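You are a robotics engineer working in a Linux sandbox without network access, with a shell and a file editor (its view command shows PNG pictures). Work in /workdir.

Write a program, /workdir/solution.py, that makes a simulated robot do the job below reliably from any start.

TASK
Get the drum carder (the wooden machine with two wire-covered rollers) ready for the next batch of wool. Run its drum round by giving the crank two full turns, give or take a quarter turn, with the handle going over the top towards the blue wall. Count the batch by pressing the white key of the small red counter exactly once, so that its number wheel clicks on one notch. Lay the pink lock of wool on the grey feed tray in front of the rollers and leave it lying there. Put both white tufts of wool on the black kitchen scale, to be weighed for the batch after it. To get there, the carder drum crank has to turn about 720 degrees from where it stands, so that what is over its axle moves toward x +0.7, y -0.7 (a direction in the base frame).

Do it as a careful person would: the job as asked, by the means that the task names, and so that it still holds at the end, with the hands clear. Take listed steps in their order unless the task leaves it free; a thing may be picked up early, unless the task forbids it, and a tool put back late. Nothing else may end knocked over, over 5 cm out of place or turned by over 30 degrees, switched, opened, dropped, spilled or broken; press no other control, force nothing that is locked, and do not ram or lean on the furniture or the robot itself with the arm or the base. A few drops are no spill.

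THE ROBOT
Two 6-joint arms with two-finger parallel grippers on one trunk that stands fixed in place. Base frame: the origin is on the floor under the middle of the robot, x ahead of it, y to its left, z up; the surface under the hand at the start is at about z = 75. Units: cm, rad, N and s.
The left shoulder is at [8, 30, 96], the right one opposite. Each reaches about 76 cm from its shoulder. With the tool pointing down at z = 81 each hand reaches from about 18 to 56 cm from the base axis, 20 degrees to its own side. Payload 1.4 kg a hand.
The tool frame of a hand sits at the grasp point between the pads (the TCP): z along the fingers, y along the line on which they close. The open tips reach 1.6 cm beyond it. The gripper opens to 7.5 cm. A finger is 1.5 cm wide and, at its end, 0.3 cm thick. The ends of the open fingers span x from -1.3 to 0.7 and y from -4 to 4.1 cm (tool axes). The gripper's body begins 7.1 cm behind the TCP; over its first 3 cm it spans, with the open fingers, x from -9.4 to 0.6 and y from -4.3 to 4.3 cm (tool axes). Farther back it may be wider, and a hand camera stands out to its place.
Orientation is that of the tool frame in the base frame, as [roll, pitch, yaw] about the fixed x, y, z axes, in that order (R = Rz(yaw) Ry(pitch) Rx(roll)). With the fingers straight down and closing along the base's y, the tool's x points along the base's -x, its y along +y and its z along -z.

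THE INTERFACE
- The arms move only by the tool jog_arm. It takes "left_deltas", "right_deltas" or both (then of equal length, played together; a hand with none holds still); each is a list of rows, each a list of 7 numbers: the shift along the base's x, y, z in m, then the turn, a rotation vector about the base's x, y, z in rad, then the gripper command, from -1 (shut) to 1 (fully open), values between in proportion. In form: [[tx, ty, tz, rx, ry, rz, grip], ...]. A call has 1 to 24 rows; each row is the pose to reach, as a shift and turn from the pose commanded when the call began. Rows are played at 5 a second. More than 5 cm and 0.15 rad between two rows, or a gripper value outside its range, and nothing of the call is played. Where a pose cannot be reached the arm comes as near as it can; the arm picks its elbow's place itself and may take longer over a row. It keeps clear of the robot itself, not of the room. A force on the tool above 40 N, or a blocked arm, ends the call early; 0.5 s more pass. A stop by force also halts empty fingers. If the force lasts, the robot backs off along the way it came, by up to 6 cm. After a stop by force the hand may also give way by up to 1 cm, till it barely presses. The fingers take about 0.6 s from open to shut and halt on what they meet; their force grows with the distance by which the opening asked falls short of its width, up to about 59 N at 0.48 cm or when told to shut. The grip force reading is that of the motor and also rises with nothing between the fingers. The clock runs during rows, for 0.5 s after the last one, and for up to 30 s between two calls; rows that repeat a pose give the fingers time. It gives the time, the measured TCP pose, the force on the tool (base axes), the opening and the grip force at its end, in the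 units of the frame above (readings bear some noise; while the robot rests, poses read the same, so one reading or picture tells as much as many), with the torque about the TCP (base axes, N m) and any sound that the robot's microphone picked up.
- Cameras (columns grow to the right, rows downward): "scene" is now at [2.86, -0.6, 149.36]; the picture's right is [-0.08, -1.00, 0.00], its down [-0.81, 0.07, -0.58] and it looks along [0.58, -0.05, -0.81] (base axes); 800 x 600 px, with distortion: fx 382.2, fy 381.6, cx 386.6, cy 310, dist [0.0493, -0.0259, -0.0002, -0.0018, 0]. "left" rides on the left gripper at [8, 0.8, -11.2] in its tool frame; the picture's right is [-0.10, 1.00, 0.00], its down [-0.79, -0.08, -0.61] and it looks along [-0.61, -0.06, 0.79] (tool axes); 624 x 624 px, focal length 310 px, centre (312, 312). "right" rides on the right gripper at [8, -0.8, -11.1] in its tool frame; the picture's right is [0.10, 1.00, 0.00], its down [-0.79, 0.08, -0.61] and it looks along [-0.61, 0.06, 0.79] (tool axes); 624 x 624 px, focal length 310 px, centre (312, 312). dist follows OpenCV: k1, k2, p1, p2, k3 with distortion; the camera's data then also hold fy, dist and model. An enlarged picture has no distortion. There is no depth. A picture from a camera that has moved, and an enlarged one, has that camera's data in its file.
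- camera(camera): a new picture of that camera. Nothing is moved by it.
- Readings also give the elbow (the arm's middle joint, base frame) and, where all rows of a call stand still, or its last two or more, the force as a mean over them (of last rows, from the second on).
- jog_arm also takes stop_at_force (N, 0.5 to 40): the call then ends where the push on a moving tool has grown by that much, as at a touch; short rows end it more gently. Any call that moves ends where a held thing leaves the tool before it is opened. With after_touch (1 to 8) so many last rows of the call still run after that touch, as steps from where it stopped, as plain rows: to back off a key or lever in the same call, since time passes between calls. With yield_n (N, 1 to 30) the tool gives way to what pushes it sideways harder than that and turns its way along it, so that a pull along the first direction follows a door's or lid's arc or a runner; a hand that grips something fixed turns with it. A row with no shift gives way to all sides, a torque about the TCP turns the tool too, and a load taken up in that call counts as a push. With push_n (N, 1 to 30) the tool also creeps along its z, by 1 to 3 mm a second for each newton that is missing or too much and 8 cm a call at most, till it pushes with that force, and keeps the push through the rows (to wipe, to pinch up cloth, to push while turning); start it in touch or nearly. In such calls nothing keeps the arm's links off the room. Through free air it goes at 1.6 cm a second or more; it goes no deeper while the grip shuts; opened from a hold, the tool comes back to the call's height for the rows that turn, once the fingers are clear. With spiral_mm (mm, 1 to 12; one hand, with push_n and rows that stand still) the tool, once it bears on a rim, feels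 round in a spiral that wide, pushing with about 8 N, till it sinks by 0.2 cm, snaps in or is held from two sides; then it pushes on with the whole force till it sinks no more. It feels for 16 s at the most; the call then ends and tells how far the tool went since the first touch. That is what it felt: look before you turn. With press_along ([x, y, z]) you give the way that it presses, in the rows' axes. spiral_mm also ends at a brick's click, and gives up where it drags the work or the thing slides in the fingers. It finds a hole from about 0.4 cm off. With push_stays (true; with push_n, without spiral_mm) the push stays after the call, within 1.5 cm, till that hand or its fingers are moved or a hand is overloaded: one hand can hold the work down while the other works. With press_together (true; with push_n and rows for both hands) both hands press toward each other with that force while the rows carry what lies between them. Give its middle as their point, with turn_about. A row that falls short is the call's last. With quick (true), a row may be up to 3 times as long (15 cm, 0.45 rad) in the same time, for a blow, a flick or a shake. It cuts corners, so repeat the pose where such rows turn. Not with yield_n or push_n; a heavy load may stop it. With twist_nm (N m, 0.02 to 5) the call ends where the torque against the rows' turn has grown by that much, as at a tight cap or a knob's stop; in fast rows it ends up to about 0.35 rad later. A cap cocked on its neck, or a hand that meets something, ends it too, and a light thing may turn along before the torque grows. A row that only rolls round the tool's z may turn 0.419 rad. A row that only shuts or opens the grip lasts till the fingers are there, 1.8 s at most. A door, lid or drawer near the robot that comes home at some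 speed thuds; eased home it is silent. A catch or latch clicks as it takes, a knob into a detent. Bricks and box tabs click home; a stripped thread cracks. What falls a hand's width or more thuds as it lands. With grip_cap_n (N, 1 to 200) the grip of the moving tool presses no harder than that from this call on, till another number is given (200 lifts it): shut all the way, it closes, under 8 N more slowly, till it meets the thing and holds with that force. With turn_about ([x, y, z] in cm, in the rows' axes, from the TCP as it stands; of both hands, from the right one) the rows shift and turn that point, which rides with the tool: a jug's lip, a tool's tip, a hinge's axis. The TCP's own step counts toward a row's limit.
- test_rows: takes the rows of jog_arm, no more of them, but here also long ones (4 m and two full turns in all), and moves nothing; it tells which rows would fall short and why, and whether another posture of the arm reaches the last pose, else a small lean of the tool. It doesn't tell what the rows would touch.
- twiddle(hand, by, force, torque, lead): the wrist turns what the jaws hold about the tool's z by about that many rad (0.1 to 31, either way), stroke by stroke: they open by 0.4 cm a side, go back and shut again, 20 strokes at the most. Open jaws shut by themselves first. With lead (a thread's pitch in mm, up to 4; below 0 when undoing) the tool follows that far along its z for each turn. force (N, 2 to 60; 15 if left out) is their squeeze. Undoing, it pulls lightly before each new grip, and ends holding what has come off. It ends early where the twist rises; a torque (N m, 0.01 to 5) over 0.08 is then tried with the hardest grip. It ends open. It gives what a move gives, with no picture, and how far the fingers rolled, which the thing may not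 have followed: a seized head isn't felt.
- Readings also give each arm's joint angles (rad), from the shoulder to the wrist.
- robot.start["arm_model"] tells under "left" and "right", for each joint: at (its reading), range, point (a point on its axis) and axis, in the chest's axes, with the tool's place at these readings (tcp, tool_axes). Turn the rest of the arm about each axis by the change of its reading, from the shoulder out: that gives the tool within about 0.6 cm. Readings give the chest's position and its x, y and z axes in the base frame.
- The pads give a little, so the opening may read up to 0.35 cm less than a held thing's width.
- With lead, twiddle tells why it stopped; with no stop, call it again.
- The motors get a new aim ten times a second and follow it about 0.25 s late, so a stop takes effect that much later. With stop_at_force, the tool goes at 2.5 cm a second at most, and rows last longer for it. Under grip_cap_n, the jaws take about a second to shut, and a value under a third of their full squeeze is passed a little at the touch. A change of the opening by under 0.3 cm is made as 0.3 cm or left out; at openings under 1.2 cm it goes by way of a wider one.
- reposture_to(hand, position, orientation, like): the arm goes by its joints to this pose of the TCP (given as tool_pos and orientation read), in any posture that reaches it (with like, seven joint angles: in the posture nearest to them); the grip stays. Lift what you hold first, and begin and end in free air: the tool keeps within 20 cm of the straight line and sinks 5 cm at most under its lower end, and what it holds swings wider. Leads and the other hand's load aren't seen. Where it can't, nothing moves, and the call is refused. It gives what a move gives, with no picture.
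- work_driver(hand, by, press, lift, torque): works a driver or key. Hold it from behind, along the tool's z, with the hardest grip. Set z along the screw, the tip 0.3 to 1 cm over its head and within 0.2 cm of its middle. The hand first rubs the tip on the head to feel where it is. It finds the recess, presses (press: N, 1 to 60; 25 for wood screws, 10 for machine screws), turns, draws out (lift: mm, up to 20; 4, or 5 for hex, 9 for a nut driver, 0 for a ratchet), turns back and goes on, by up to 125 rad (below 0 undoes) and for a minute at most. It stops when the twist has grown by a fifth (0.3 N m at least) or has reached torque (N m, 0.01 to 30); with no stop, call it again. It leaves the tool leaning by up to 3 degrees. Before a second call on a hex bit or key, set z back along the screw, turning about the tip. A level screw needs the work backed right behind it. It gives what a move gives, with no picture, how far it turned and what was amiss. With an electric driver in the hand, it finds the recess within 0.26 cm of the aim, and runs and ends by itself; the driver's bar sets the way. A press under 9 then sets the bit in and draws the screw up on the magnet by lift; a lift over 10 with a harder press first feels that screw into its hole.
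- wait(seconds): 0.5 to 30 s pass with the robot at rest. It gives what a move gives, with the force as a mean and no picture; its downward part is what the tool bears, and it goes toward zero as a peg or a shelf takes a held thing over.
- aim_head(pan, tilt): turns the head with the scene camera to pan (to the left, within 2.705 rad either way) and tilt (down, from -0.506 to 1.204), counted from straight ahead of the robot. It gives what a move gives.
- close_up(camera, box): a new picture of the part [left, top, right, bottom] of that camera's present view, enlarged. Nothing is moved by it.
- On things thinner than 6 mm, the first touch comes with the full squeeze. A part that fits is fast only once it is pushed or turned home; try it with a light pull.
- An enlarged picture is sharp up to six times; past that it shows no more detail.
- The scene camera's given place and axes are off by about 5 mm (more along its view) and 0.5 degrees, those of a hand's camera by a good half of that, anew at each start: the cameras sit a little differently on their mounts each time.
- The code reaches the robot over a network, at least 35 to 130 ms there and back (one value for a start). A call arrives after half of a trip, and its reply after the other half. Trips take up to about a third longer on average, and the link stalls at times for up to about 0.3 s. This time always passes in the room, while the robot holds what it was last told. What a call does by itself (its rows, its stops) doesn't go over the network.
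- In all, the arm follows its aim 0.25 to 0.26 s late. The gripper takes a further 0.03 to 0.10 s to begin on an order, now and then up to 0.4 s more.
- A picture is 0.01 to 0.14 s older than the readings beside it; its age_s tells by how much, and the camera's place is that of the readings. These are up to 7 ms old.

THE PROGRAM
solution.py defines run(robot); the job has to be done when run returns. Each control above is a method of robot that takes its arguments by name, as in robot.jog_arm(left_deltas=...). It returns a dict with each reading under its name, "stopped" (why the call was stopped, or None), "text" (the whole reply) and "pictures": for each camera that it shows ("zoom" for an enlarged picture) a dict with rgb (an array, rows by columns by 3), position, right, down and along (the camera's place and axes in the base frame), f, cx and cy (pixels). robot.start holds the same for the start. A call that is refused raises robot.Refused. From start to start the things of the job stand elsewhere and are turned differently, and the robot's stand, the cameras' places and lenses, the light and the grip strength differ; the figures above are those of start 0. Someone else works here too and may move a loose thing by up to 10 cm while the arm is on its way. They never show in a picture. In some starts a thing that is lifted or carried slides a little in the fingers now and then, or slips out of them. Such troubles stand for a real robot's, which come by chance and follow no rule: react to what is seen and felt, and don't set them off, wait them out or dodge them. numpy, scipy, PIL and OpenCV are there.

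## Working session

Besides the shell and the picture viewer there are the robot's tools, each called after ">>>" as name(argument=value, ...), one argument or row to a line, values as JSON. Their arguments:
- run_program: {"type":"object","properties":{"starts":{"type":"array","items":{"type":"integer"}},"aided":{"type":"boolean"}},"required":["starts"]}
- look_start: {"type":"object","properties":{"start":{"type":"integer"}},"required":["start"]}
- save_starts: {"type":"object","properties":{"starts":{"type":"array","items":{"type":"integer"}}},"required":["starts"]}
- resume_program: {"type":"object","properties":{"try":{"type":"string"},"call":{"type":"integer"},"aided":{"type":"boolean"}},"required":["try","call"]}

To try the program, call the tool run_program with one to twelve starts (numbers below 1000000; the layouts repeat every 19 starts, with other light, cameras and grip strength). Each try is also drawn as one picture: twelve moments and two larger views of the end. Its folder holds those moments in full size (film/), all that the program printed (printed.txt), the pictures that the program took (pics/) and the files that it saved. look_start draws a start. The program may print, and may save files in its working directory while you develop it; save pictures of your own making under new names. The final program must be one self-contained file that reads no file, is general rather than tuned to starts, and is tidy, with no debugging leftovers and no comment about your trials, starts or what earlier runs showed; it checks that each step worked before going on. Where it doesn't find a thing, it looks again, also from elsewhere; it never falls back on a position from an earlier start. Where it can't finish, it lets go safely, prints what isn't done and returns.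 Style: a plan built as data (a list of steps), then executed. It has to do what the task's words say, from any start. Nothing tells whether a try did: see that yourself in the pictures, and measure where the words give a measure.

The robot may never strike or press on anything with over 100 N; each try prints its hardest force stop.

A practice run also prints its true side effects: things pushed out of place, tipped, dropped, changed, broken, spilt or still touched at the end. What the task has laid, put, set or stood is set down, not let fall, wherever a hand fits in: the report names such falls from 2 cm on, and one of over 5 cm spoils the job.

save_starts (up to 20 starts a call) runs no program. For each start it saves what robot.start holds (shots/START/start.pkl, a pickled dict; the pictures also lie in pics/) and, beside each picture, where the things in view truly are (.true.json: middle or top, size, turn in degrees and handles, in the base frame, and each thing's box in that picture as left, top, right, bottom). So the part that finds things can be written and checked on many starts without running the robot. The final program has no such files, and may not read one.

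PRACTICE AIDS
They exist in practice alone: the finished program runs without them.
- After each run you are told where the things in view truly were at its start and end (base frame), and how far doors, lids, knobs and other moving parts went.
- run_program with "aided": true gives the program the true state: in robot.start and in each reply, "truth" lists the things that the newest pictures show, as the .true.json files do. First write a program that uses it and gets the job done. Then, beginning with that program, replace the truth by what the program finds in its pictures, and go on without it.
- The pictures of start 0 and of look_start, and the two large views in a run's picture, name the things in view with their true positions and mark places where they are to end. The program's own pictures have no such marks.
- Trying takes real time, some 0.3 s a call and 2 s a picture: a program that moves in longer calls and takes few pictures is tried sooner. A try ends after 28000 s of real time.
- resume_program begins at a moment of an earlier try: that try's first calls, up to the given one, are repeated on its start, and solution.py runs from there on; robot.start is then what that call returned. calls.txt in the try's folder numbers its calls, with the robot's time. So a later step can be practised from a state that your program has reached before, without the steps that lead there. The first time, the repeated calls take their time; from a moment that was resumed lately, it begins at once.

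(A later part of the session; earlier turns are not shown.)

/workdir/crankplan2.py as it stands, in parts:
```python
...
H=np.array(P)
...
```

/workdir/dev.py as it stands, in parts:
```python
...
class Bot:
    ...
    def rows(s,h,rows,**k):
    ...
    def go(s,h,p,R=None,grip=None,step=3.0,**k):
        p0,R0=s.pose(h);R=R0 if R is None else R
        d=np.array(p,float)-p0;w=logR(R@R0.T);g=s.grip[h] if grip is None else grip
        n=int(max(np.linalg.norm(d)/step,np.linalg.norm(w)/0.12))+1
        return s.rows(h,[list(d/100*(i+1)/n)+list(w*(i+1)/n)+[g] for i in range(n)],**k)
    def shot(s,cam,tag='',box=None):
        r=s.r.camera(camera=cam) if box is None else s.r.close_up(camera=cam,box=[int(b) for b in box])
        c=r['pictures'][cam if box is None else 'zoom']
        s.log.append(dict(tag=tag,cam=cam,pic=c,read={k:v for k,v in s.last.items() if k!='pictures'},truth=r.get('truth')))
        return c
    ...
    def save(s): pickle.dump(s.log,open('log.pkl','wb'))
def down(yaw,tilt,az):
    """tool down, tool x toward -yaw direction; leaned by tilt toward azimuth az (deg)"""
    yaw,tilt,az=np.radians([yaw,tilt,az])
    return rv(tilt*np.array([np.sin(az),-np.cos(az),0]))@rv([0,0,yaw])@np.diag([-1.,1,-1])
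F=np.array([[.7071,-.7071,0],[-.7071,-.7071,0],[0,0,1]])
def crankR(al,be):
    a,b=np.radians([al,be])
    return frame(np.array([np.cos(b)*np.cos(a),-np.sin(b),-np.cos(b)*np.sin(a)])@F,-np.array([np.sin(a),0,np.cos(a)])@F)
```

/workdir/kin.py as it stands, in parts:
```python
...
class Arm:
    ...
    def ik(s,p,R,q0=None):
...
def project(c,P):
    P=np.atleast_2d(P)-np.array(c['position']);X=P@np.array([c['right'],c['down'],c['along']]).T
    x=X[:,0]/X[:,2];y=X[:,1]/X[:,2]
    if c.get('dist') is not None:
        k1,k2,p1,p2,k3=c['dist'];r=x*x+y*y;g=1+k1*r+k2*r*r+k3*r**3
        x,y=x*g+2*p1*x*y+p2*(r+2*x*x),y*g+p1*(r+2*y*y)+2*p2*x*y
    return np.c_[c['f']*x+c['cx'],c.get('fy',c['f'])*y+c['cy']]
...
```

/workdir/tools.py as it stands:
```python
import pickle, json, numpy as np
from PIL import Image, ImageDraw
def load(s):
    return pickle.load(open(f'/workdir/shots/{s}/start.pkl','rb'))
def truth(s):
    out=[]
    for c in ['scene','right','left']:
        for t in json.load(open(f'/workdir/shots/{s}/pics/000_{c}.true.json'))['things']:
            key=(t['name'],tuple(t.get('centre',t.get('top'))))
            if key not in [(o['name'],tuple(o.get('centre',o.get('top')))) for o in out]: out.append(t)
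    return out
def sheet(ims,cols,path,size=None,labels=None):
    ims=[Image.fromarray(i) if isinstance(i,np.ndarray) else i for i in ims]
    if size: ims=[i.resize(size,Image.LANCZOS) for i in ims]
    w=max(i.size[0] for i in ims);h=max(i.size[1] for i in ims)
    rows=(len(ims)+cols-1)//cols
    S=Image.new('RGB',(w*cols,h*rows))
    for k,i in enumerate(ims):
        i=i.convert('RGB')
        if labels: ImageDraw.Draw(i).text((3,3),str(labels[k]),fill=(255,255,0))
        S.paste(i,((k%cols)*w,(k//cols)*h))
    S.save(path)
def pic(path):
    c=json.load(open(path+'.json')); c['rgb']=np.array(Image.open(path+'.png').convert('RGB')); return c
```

```bash
cd /workdir; cat > m7.py <<'EOF'
from crankplan2 import *
from dev import down
A=Arm(load(0),'right')
print(A.rng, A.pt, A.tcp)
def cl(Q):
    u,w,z=Q.T;mx=lambda a:np.maximum(a,0)
    d=np.array([-cv2.pointPolygonTest(poly,(float(a),float(b)),True) for a,b in zip(u,z)])
    side=np.hypot(mx(d),mx(abs(abs(w)-8.3)-.7))
    return side.min().round(1),Q[side.argmin()].round(1),(z.min()).round(1),Q[Q[:,0].argmax()].round(1)
for (u,w) in((-22,0),(-22,2),(-22,3)):
  for az in(0,12,24,35,45):
    for lean in range(10,55,2):
        p=np.array([u,w,79.3])@F+O;R=down(az,lean,az)
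        q,e=A.ik(p,R,[.4,1.4,2,-.5,1.57,0])
        if e<.05 and q[2]<2.7: break
    print(u,w,az,lean,q.round(2),*cl((p+H@R.T-O)@F.T))
EOF
python m7.py
```

```text
[[-2.58  3.02]
 [-1.54  2.06]
 [ 0.03  3.05]
 [-1.54  1.54]
 [ 0.03  3.11]
 [-2.06  2.06]] [[  5.98 -30.01  91.91]
 [  7.83 -29.25  96.  ]
 [  8.47 -28.99 122.39]
 [ 31.34 -19.64 127.44]
 [ 35.02 -18.13 120.05]
 [ 31.37 -19.6  116.51]] [ 26.97 -19.51 103.41]
-22 0 0 38 [0.46 1.34 0.51 0.68 1.85 0.37] 3.5 [-22.1   4.9  82.7] 77.6 [-16.6   0.6  90.2]
-22 0 12 36 [0.43 1.34 0.5  0.69 1.7  0.18] 3.4 [-20.7   6.   84.2] 77.6 [-16.3  -0.8  90.1]
-22 0 24 36 [ 0.41  1.31  0.56  0.64  1.57 -0.01] 3.2 [-19.5   5.6  84.2] 77.6 [-16.6  -2.   90.1]
-22 0 35 36 [ 0.39  1.34  0.5   0.69  1.44 -0.18] 3.3 [-18.5   5.   84.2] 77.6 [-17.1  -3.   90.1]
-22 0 45 38 [ 0.37  1.31  0.56  0.65  1.32 -0.34] 3.5 [-17.7   4.5  84.1] 77.6 [-17.7  -2.1  91.9]
-22 2 0 32 [0.44 1.38 0.39 0.86 1.8  0.38] 2.2 [-21.6   5.8  82. ] 77.6 [-15.8   1.8  89.8]
-22 2 12 32 [0.42 1.29 0.57 0.73 1.68 0.18] 2.1 [-20.9   6.1  82.5] 77.6 [-15.9   0.5  89.8]
-22 2 24 30 [ 0.4   1.41  0.32  0.89  1.56 -0.02] 2.3 [-19.9   6.   83.2] 77.6 [-16.2  -1.   89.6]
-22 2 35 32 [ 0.38  1.29  0.56  0.74  1.45 -0.2 ] 2.3 [-19.1   6.   83.6] 77.6 [-17.   -1.7  89.8]
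-22 2 45 32 [ 0.37  1.37  0.41  0.84  1.35 -0.36] 2.5 [-17.7   6.   84.5] 77.6 [-17.7   1.7  87.1]
-22 3 0 30 [0.43 1.34 0.46 0.86 1.78 0.37] 1.4 [-21.5   6.4  81.5] 77.6 [-15.5   2.6  89.6]
-22 3 12 28 [0.41 1.44 0.24 0.98 1.66 0.17] 1.5 [-20.7   6.5  82.1] 77.6 [-15.5   0.9  89.5]
-22 3 24 28 [ 0.39  1.38  0.37  0.9   1.56 -0.02] 1.6 [-20.    6.2  82.1] 77.6 [-16.1  -0.4  89.5]
-22 3 35 28 [ 0.38  1.44  0.24  0.98  1.46 -0.21] 1.8 [-19.3   6.1  82.7] 77.6 [-16.9  -1.4  89.5]
-22 3 45 30 [ 0.36  1.33  0.47  0.86  1.36 -0.37] 2.0 [-18.6   6.   83.2] 77.6 [-17.7   2.4  87.1]
```

```bash
cd /workdir; python -c "
from tools import *
G=pickle.load(open('runs/004_start0/log.pkl','rb'))
print([(i,g['tag'],g['cam']) for i,g in enumerate(G)])
sheet([g['pic']['rgb'] for g in G if g['tag'] in('key','wisp','lock','tray','scale','c0')][:6],3,'tmp/a.png',(520,520))
Image.fromarray(G[0]['pic']['rgb']).save('tmp/b.png')
"
```

```text
[(0, 'wide', 'scene'), (1, 'tile', 'scene'), (2, 'tile', 'scene'), (3, 'tile', 'scene'), (4, 'tile', 'scene'), (5, 'tile', 'scene'), (6, 'tile', 'scene'), (7, 'a', 'right'), (8, 'key', 'right'), (9, 'key_s', 'scene'), (10, 'wisp', 'right'), (11, 'lock', 'right'), (12, 'up', 'right'), (13, 'tray', 'right'), (14, 'tray_s', 'scene'), (15, 'up', 'right'), (16, 'scale', 'right'), (17, 'c0', 'right'), (18, 'c0_s', 'scene'), (19, 'c1', 'right'), (20, 'c1_s', 'scene')]
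```

View /workdir/tmp/a.png

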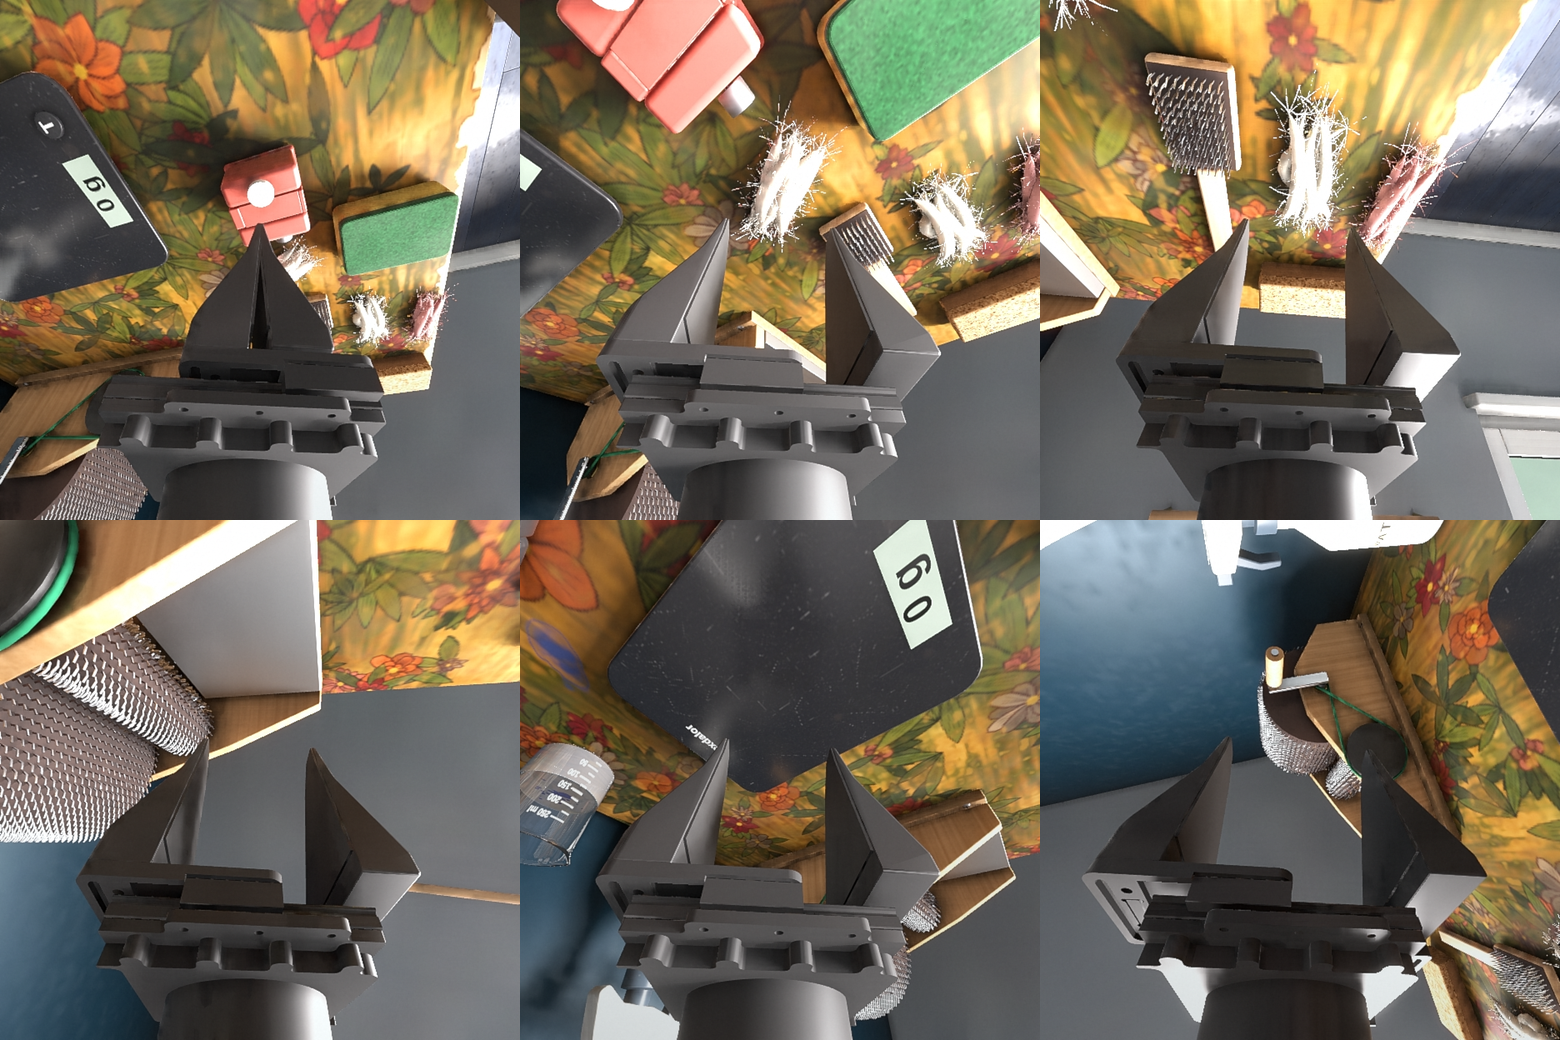

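View /workdir/tmp/b.png

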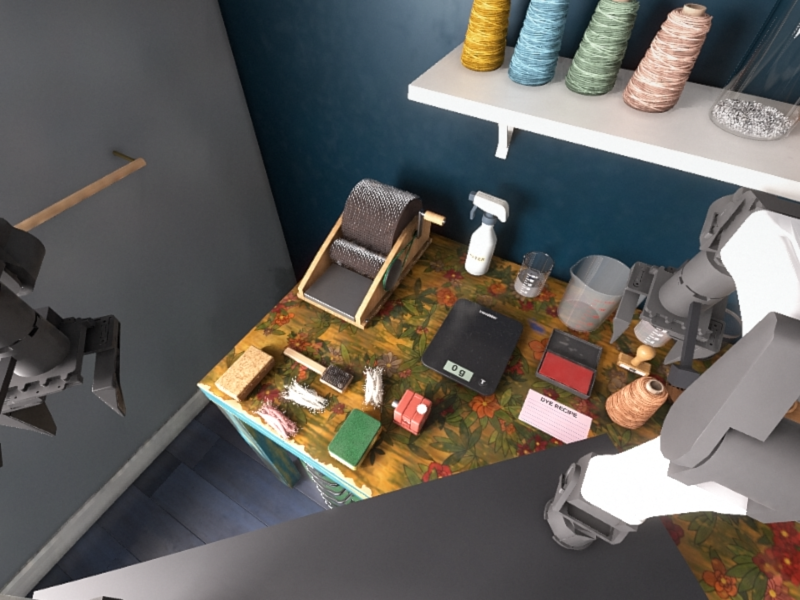

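```bash
cd /workdir; python -c "
from tools import *
G=pickle.load(open('runs/004_start0/log.pkl','rb'))
for g in G[:8]: print({k:v for k,v in g['pic'].items() if k!='rgb'},g['pic']['rgb'].shape)
for s in range(19):
    S=load(s);print(s,[(c,round(p['f']),p.get('dist') is not None,p['rgb'].shape[:2]) for c,p in S['pictures'].items()],S['right_tool_pos'],S['left_tool_pos'],S['head pan, tilt'])
sheet([g['pic']['rgb'] for g in G[1:7]],3,'tmp/a.png',(533,400))
"
```

```text
{'position': array([  2.92,  -1.93, 149.72]), 'right': array([-0.2484, -0.9687,  0.    ]), 'down': array([-0.7592,  0.1947, -0.621 ]), 'along': array([ 0.6016, -0.1543, -0.7838]), 'f': 382.2, 'cx': 386.6, 'cy': 310.0, 'fy': 381.6, 'dist': array([ 0.0493, -0.0259, -0.0002, -0.0018,  0.    ]), 'model': 'radial', 'age_s': 0.027} (600, 800, 3)
{'position': array([  2.92,  -1.93, 149.72]), 'right': array([-0.2484, -0.9687,  0.    ]), 'down': array([-0.7592,  0.1947, -0.621 ]), 'along': array([ 0.6016, -0.1542, -0.7838]), 'f': 1533.7, 'cx': 397.7, 'cy': 520.4, 'age_s': 0.023} (602, 800, 3)
{'position': array([  2.92,  -1.93, 149.72]), 'right': array([-0.2484, -0.9687,  0.    ]), 'down': array([-0.7592,  0.1947, -0.621 ]), 'along': array([ 0.6016, -0.1542, -0.7838]), 'f': 1538.0, 'cx': 27.1, 'cy': 529.0, 'age_s': 0.042} (602, 800, 3)
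{'position': array([  2.92,  -1.93, 149.72]), 'right': array([-0.2483, -0.9687,  0.    ]), 'down': array([-0.7592,  0.1946, -0.621 ]), 'along': array([ 0.6016, -0.1542, -0.7838]), 'f': 1533.7, 'cx': 393.7, 'cy': -121.7, 'age_s': 0.039} (602, 800, 3)
{'position': array([  2.92,  -1.93, 149.72]), 'right': array([-0.2483, -0.9687,  0.    ]), 'down': array([-0.7592,  0.1946, -0.621 ]), 'along': array([ 0.6016, -0.1542, -0.7838]), 'f': 1543.2, 'cx': 768.4, 'cy': -100.1, 'age_s': 0.015} (602, 800, 3)
{'position': array([  2.92,  -1.93, 149.72]), 'right': array([-0.2483, -0.9687,  0.    ]), 'down': array([-0.7592,  0.1946, -0.621 ]), 'along': array([ 0.6016, -0.1542, -0.7838]), 'f': 1536.3, 'cx': 103.3, 'cy': 140.7, 'age_s': 0.034} (602, 800, 3)
{'position': array([  2.92,  -1.93, 149.72]), 'right': array([-0.2483, -0.9687,  0.    ]), 'down': array([-0.7592,  0.1946, -0.621 ]), 'along': array([ 0.6016, -0.1542, -0.7838]), 'f': 1533.8, 'cx': 489.3, 'cy': 224.8, 'age_s': 0.03} (602, 800, 3)
{'position': array([ 22.95, -19.63, 104.55]), 'right': array([-0.426 ,  0.9046, -0.0142]), 'down': array([0.5988, 0.2937, 0.7451]), 'along': array([ 0.6782,  0.3089, -0.6668]), 'f': 309.8, 'cx': 312.0, 'cy': 312.0, 'age_s': 0.027} (624, 624, 3)
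0 [('scene', 382, True, (600, 800)), ('right', 310, False, (624, 624)), ('left', 310, False, (624, 624))] [26.98, -19.5, 103.4] [30.55, 30.21, 103.31] [-0.08, 0.948]
1 [('scene', 352, True, (600, 800)), ('right', 310, False, (624, 624)), ('left', 310, False, (624, 624))] [25.95, -21.01, 103.41] [30.51, 30.0, 103.31] [-0.01, 0.876]
2 [('scene', 387, True, (600, 800)), ('right', 310, False, (624, 624)), ('left', 310, False, (624, 624))] [29.62, -32.05, 103.36] [30.59, 30.02, 103.29] [-0.175, 1.009]
3 [('scene', 345, True, (600, 800)), ('right', 310, False, (624, 624)), ('left', 310, False, (624, 624))] [29.27, -26.35, 103.43] [30.61, 29.96, 103.36] [-0.323, 1.009]
4 [('scene', 355, True, (600, 800)), ('right', 310, False, (624, 624)), ('left', 310, False, (624, 624))] [27.42, -19.97, 103.22] [30.71, 29.81, 103.05] [-0.211, 0.817]
5 [('scene', 369, True, (600, 800)), ('right', 310, False, (624, 624)), ('left', 310, False, (624, 624))] [26.71, -19.89, 103.46] [30.49, 30.2, 103.32] [-0.246, 0.867]
6 [('scene', 395, True, (600, 800)), ('right', 310, False, (624, 624)), ('left', 310, False, (624, 624))] [26.18, -20.69, 103.43] [30.58, 30.0, 103.33] [-0.234, 0.84]
7 [('scene', 337, True, (600, 800)), ('right', 310, False, (624, 624)), ('left', 310, False, (624, 624))] [28.88, -26.78, 103.4] [30.52, 29.99, 103.34] [-0.415, 0.894]
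8 [('scene', 404, True, (600, 800)), ('right', 310, False, (624, 624)), ('left', 310, False, (624, 624))] [26.51, -20.07, 103.42] [30.58, 29.79, 103.31] [-0.237, 0.998]
9 [('scene', 342, True, (600, 800)), ('right', 310, False, (624, 624)), ('left', 310, False, (624, 624))] [29.63, -26.03, 103.44] [30.54, 30.01, 103.34] [-0.55, 0.895]
10 [('scene', 359, True, (600, 800)), ('right', 310, False, (624, 624)), ('left', 310, False, (624, 624))] [28.21, -27.45, 103.4] [30.62, 29.79, 103.32] [-0.257, 0.916]
11 [('scene', 366, True, (600, 800)), ('right', 310, False, (624, 624)), ('left', 310, False, (624, 624))] [27.2, -28.47, 103.41] [30.59, 30.02, 103.32] [-0.141, 1.014]
12 [('scene', 421, True, (600, 800)), ('right', 310, False, (624, 624)), ('left', 310, False, (624, 624))] [26.92, -28.83, 103.39] [30.62, 29.77, 103.31] [-0.579, 0.951]
13 [('scene', 377, True, (600, 800)), ('right', 310, False, (624, 624)), ('left', 310, False, (624, 624))] [27.24, -28.48, 103.41] [30.61, 29.97, 103.33] [0.003, 1.035]
14 [('scene', 344, True, (600, 800)), ('right', 310, False, (624, 624)), ('left', 310, False, (624, 624))] [28.87, -26.89, 103.45] [30.28, 30.01, 103.36] [-0.599, 1.021]
15 [('scene', 378, True, (600, 800)), ('right', 310, False, (624, 624)), ('left', 310, False, (624, 624))] [29.2, -30.98, 103.44] [30.57, 29.75, 103.35] [-0.192, 0.937]
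16 [('scene', 416, True, (600, 800)), ('right', 310, False, (624, 624)), ('left', 310, False, (624, 624))] [26.26, -20.57, 103.44] [30.57, 30.01, 103.32] [-0.422, 1.007]
17 [('scene', 356, True, (600, 800)), ('right', 310, False, (624, 624)), ('left', 310, False, (624, 624))] [27.27, -19.85, 103.37] [30.34, 29.99, 103.26] [-0.356, 0.866]
18 [('scene', 336, True, (600, 800)), ('right', 310, False, (624, 624)), ('left', 310, False, (624, 624))] [28.74, -26.95, 103.42] [30.55, 30.0, 103.35] [-0.014, 0.866]
```

View /workdir/tmp/a.png

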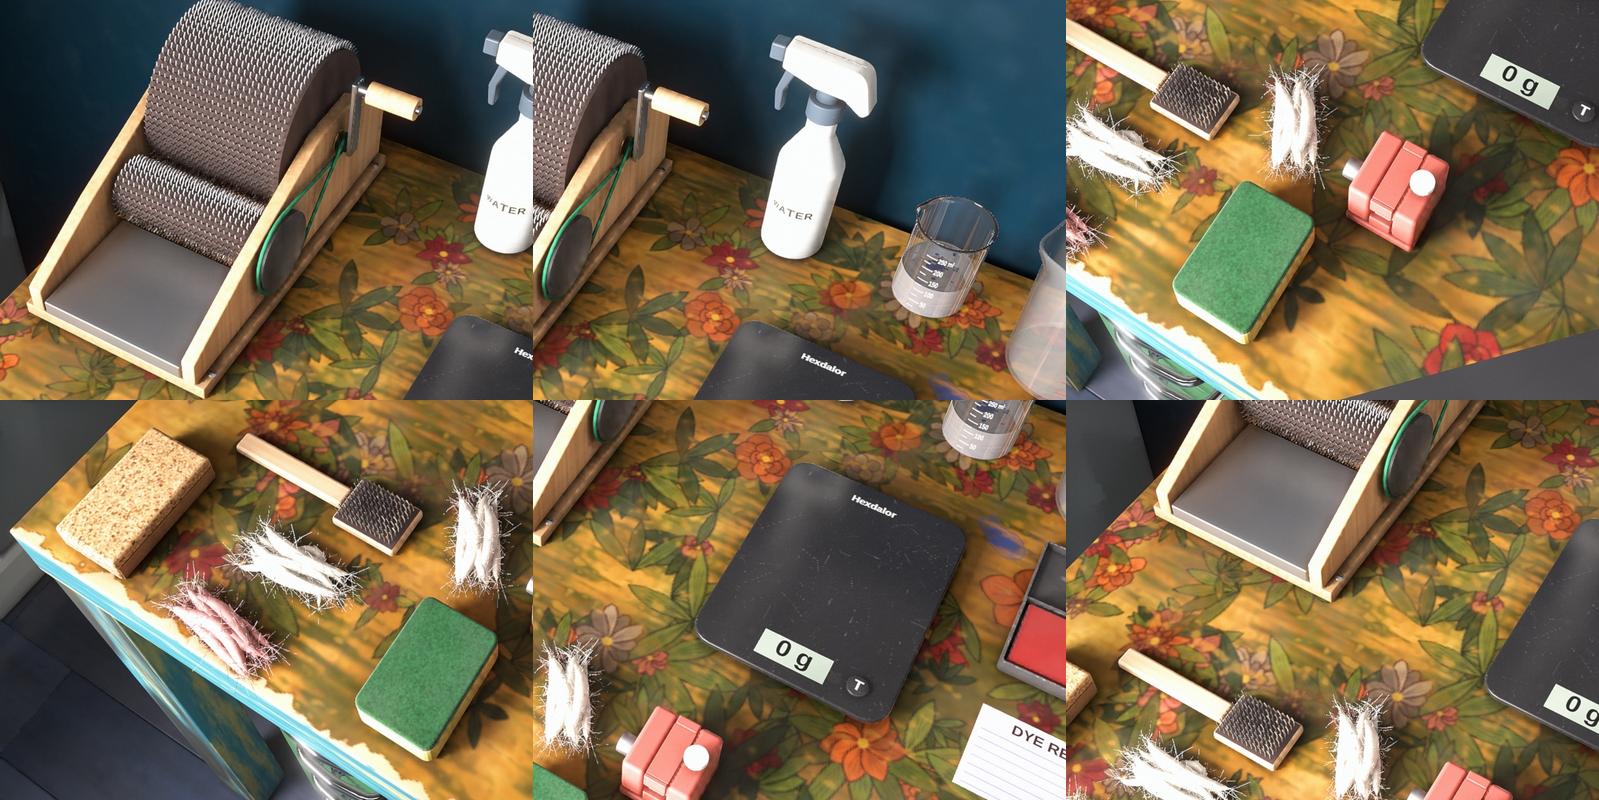

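```bash
cd /workdir; cat > solution.py <<'EOF'
import sys
sys.path.insert(0,'/workdir')
from dev import *
def run(robot):
    b=Bot(robot);h='right';A=Arm(robot.start,h)
    robot.aim_head(pan=-.25,tilt=.9)
    b.go(h,[24,-48,100],down(-45,15,-45))
    b.shot('scene');T=b.log[-1]['truth']
    def get(n,T=T): return [t for t in T if t['name']==n]
    def say(tag):
        r=b.last;ex=[l[:90] for l in r['text'].split('\n') if not any(l.startswith(k) for k in('time','left_','right','chest','head'))]
        print(tag,r['right_tool_pos'],r['right_contact_force'],r['right_gripper_width'],r['right_finger_force'],ex,[k for k in r if k not in robot.start])
    k=np.array(get('counter key')[0]['handles'][0]);R=down(25,0,0)
    b.go(h,k+[0,0,10],R,-1)
    for i in range(2): b.go(h,k+[0,0,3],R)
    say('hover')
    for i in range(10):
        b.rows(h,[[0,0,-.004,0,0,0,-1]]);b.shot('right','key');t=b.log[-1]['truth']
        say('%s %s'%([x['now'] for x in get('counter key',t)],[x['now'] for x in get('number wheel',t)]))
        if get('counter key',t) and get('counter key',t)[0]['now']>.48 and b.last['right_contact_force'][2]>12:break
    b.rows(h,[[0,0,.02*i,0,0,0,-1] for i in range(1,5)]);say('up')
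    L=sorted(get('lock of wool'),key=lambda t:-t['centre'][1])
    for t,lean,goal in((L[0],28,'tray'),(L[1],15,[47,-32]),(get('wisp of wool')[0],0,[43,-36])):
        c=np.array(t['centre']);yaw=(t['yaw']-30+90)%180-90+30;R=down(yaw,lean,yaw)
        p=np.array([c[0],c[1],77.0]);b.go(h,p+[0,0,12],R,.35)
        b.go(h,p+[0,0,7],R);b.shot('right','wool')
        for i in range(2):b.go(h,p+[0,0,4],R)
        for i in range(2):b.go(h,p,R,step=1)
        say('at')
        b.rows(h,[[0,0,0,0,0,0,-1]]*6,grip_cap_n=12);say('shut');b.shot('right','shut')
        b.go(h,p+[0,0,12]);say('lift');b.shot('right','lift')
        if goal=='tray': R=down(35,38,35);p=np.array([-22,1,80.2])@F+[79.5,-20.2,0]
        else: R=down(45,lean,45);p=np.array(goal+[78.9])
        b.go(h,p+[0,0,9],R);b.shot('right','over')
        for i in range(2):b.go(h,p+[0,0,3],R)
        for i in range(2):b.go(h,p,R,step=1)
        say('down');b.shot('right','down');print([(x['centre'],x['tilt']) for x in b.log[-1]['truth'] if 'wool' in x['name']])
        b.rows(h,[[0,0,0,0,0,0,.35]]*3)
        b.go(h,p+[0,0,10],R);b.shot('right','left')
    b.go(h,[24,-48,100],down(-45,15,-45))
    b.save()
EOF
```

```text
(no output)
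```

>>> run_program(
  starts=[0],
  aided=true,
)

```text
start 0: the program ran to its end; ended at 95 s after 89 calls; force stops 0; side effects: none; picture: runs/015_start0/film.png
truly, at the start (base frame, cm): carder drum crank middle [79.5, -20.2, 85.8], turned to 0.0 degrees (shut 0.0, open 360.0); counter key middle [29.8, -15.4, 80.7], slid to -0.0 (shut 0.0, open 0.5); lock of wool middle [36.8, 12.2, 76.0], turned 37.0 degrees; feed tray of the carder top [63.8, -4.4, 78.0], turned -135.0 degrees; lock of wool middle [40.3, 6.4, 76.0], turned -135.0 degrees; kitchen scale pan top [45.1, -33.8, 76.8], turned -135.0 degrees; wisp of wool middle [39.1, -8.1, 76.1], turned -14.0 degrees; number wheel middle [31.1, -13.6, 77.7], turned to -0.0 degrees (shut 0.0, open 360.0); row counter middle [31.1, -14.1, 77.5], turned -135.0 degrees; kitchen scale tare button middle [33.9, -30.3, 76.9], slid to -0.0 (shut 0.0, open 0.2); sponge middle [29.0, -2.1, 76.6]; kitchen scale middle [43.8, -32.5, 75.9], turned -135.0 degrees; sanding block middle [48.8, 17.7, 76.5], turned -45.0 degrees; index card middle [23.7, -42.1, 75.0], turned -135.0 degrees; wire drum brush middle [47.0, 3.2, 76.1], turned -135.0 degrees; ink pad middle [34.6, -51.6, 75.8], turned -135.0 degrees
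truly, at the end (base frame, cm): carder drum crank middle [79.5, -20.2, 85.8], turned to 0.0 degrees (shut 0.0, open 360.0); counter key middle [29.6, -15.6, 80.7], slid to -0.0 (shut 0.0, open 0.5); lock of wool middle [63.7, -5.6, 79.0], turned 37.0 degrees; feed tray of the carder top [63.8, -4.4, 78.0], turned -135.0 degrees; lock of wool middle [46.9, -32.0, 77.8], turned -136.0 degrees; kitchen scale pan top [45.1, -33.8, 76.8], turned -135.0 degrees; wisp of wool middle [42.5, -35.9, 78.9], turned 45.0 degrees; cone of yarn middle [21.6, -56.2, 80.9], turned -135.0 degrees; index card middle [23.7, -42.1, 75.0], turned -135.0 degrees; ink pad middle [34.6, -51.6, 75.8], turned -135.0 degrees; rubber stamp middle [30.4, -64.3, 78.9], turned -135.0 degrees; kitchen scale tare button middle [33.9, -30.3, 76.9], slid to -0.0 (shut 0.0, open 0.2); measuring jug middle [45.3, -62.2, 82.2], turned -115.0 degrees; weaving comb middle [19.1, -67.2, 75.5], turned -135.0 degrees; kitchen scale middle [43.8, -32.5, 75.9], turned -135.0 degrees; sanding block middle [48.8, 17.7, 76.5], turned -45.0 degrees
truly, parts that move: carder drum crank turns from 0 (shut) to 360 (open) degrees: 0 at the start, 0 to 0 on the way, 0 at the end; counter key slides from 0 (shut) to 5 (open) mm: -0 at the start, -0 to 5 on the way, -0 at the end; number wheel turns from 0 (shut) to 360 (open) degrees: -0 at the start, -0 to 36 on the way, 36 at the end; kitchen scale tare button slides from 0 (shut) to 2 (open) mm: -0 at the start, -0 to -0 on the way, -0 at the end; top notions cabinet drawer slides from 0 (shut) to 315 (open) mm: 0 at the start, 0 to 0 on the way, 0 at the end; carder feed roller turns from 0 (shut) to 360 (open) degrees: 0 at the start, 0 to 0 on the way, 0 at the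 end; second notions cabinet drawer slides from 0 (shut) to 315 (open) mm: 0 at the start, 0 to 0 on the way, 0 at the end; mister trigger turns from 0 (shut) to 20 (open) degrees: -0 at the start, -0 to -0 on the way, -0 at the end
the tool's z of"]
[0.11] [-0.0] [29.77, -15.39, 82.54] [0.3, 1.3, 2.4] 0.0 44.2 [] ["right joints allow a turn about the tool's z of"]
[0.35] [35.4] [29.76, -15.39, 82.27] [-0.2, 1.1, 3.2] 0.0 44.5 ['heard: click'] ["right joints allow a turn about the tool's z of", 'heard']
[0.5] [35.7] [29.78, -15.37, 82.1] [1.3, 1.2, 6.4] 0.0 43.8 [] ["right joints allow a turn about the tool's z of"]
[0.5] [35.7] [29.77, -15.35, 82.07] [-0.4, -0.4, 8.5] 0.0 44.0 [] ["right joints allow a turn about the tool's z of"]
[0.5] [35.8] [29.78, -15.37, 82.05] [-2.3, -0.9, 11.4] 0.0 44.5 [] ["right joints allow a turn about the tool's z of"]
[0.5] [35.8] [29.76, -15.39, 82.03] [-2.3, -0.2, 14.3] 0.0 44.5 [] ["right joints allow a turn about the tool's z of"]
up [29.18, -15.74, 87.66] [-0.6, 0.2, -1.9] 0.0 44.1 [] ["right joints allow a turn about the tool's z of"]
at [36.72, 12.19, 77.26] [-1.3, -1.1, 3.8] 5.04 0.1 [] ["right joints allow a turn about the tool's z of"]
shut [36.81, 12.45, 77.22] [-2.6, -3.3, 2.3] 2.05 7.8 [] ['left_mean force', 'right_mean force', "right joints allow a turn about the tool's z of"]
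lift [36.48, 11.63, 86.97] [-1.4, -1.1, -2.5] 2.05 7.8 [] ["right joints allow a turn about the tool's z of"]
down [63.3, -5.25, 80.6] [-11.1, -4.3, -0.2] 2.05 7.7 [] ["right joints allow a turn about the tool's z of"]
[([63.6, -5.6, 79.6], 8), ([40.3, 6.4, 76.0], 0), ([39.1, -8.1, 76.1], 0)]
at [40.52, 6.53, 77.06] [0.0, 0.1, 2.9] 5.06 0.1 [] ["right joints allow a turn about the tool's z of"]
shut [40.36, 6.68, 77.03] [3.0, 3.3, 2.9] 1.91 10.5 [] ['left_mean force', 'right_mean force', "right joints allow a turn about the tool's z of"]
lift [39.83, 5.77, 87.08] [-4.7, -4.9, -2.5] 1.91 10.6 [] ["right joints allow a turn about the tool's z of"]
down [46.96, -32.02, 78.88] [0.2, -0.3, 2.1] 1.91 10.4 [] ["right joints allow a turn about the tool's z of"]
[([63.7, -5.6, 79.0], 0), ([46.9, -32.2, 78.2], 1), ([39.1, -8.1, 76.1], 0)]
at [39.2, -7.96, 77.05] [3.7, 2.5, 0.6] 5.01 0.0 [] ["right joints allow a turn about the tool's z of"]
shut [39.05, -8.19, 76.79] [-5.2, -3.0, 1.4] 2.28 8.0 [] ['left_mean force', 'right_mean force', "right joints allow a turn about the tool's z of"]
lift [38.79, -8.3, 88.0] [-1.4, -1.0, -2.3] 2.28 7.8 [] ["right joints allow a turn about the tool's z of"]
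down [43.1, -36.06, 79.34] [-0.3, -0.8, 7.3] 2.12 10.3 [] ["right joints allow a turn about the tool's z of"]
[([63.7, -5.6, 79.0], 0), ([46.9, -32.0, 77.6], 1), ([43.1, -36.1, 78.8], 14)]
```

```bash
cd /workdir; head -5 runs/015_start0/printed.txt; python -c "
from tools import *
G=pickle.load(open('runs/015_start0/log.pkl','rb'))
print([g['read'].get('heard') for g in G if 'heard' in g['read']])
g=[g for g in G if g['tag'] in('wool','shut','lift','over','down','left')]
sheet([x['pic']['rgb'] for x in g],6,'tmp/a.png',(300,300),[x['tag'] for x in g])
"
```

```text
hover [29.56, -15.48, 83.89] [-4.9, -2.3, 0.4] 0.0 43.9 [] ["right joints allow a turn about the tool's z of"]
[-0.0] [-0.0] [29.69, -15.38, 83.65] [-0.7, -0.8, 1.3] 0.0 43.9 [] ["right joints allow a turn about the tool's z of"]
[-0.0] [-0.0] [29.71, -15.37, 83.38] [3.1, 1.1, 1.7] 0.0 44.7 [] ["right joints allow a turn about the tool's z of"]
[-0.0] [-0.0] [29.77, -15.37, 82.97] [-1.3, 0.9, 2.4] 0.0 43.9 [] ["right joints allow a turn about the tool's z of"]
[0.11] [-0.0] [29.77, -15.39, 82.54] [0.3, 1.3, 2.4] 0.0 44.2 [] ["right joints allow a turn about the tool's z of"]
['click']
```

View /workdir/tmp/a.png

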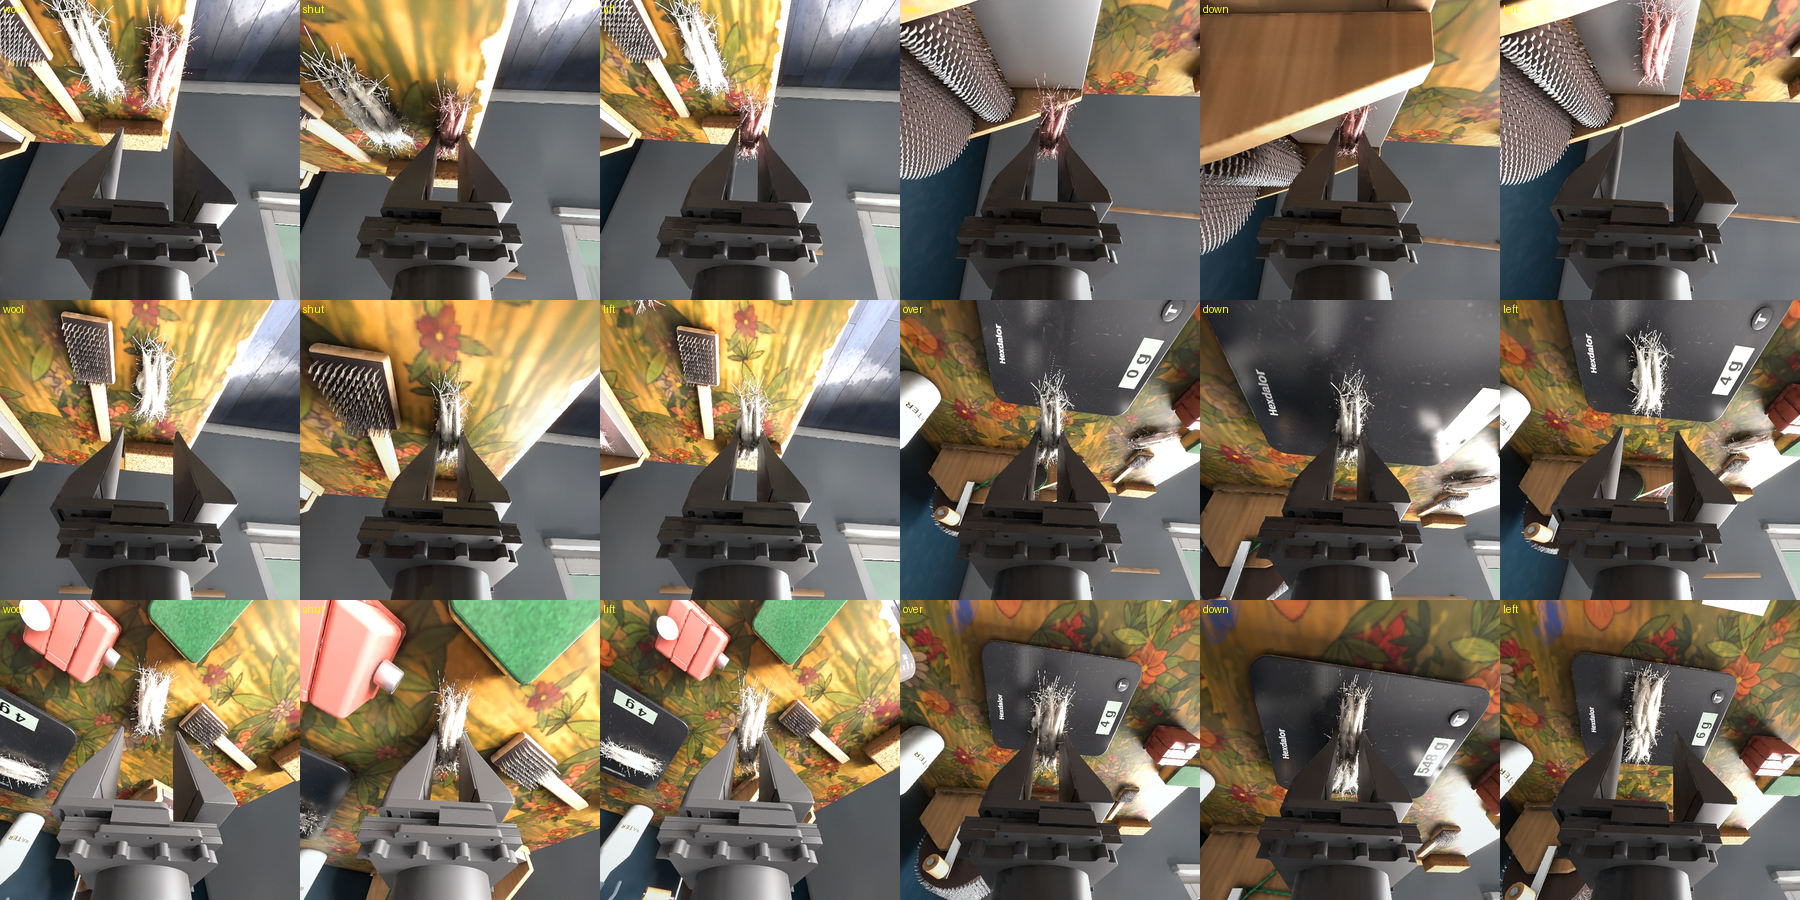

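```bash
cd /workdir; cat > solution.py <<'EOF'
import sys
sys.path.insert(0,'/workdir')
from dev import *
def run(robot):
    b=Bot(robot);h='right'
    robot.aim_head(pan=-.25,tilt=.9)
    b.go(h,[24,-48,100],down(-45,15,-45))
    c=b.shot('scene','wide');T=b.log[-1]['truth']
    uv=project(c,[[20,25,75],[20,-52,75],[85,-52,75],[70,28,75],[90,-20,97]])
    lo=np.maximum(uv.min(0),0);hi=np.minimum(uv.max(0),[800,600]);d=(hi-lo)/2
    for i in(0,1):
        for j in(0,1):
            a=lo+d*[i,j];b.shot('scene','tile',np.clip(np.r_[a-4,a+d+4],0,[800,600,800,600]))
    def get(n): return [t for t in T if t['name']==n]
    O=np.array(get('carder drum crank')[0]['pivot'])*[1,1,0];R=crankR(17,39)
    p=np.array([0,15.2,92.5])@F+O+R[:,0]*.5
    b.go(h,[40,-26,100],down(0,40,0),.4)
    b.go(h,p-14*R[:,2],R,.4);b.shot(h,'c14')
    for i in range(2): b.go(h,p-5*R[:,2],R,.4)
    b.shot(h,'c5');b.go(h,p-14*R[:,2],R,.4)
    k=np.array(get('counter key')[0]['handles'][0]);R=down(25,0,0)
    b.go(h,k+[0,0,12],R,-1);b.go(h,k+[0,0,6],R);b.shot(h,'key')
    L=sorted(get('lock of wool'),key=lambda t:-t['centre'][1])
    for t,lean in((get('wisp of wool')[0],10),(L[1],20),(L[0],28)):
        c=np.array(t['centre']);yaw=(t['yaw']-30+90)%180-90+30;R=down(yaw,lean,yaw)
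        p=np.array([c[0],c[1],77.0]);b.go(h,p+[0,0,12],R,.35)
        b.go(h,p+[0,0,7],R);b.shot(h,'wool')
    b.save()
EOF
```

```text
(no output)
```

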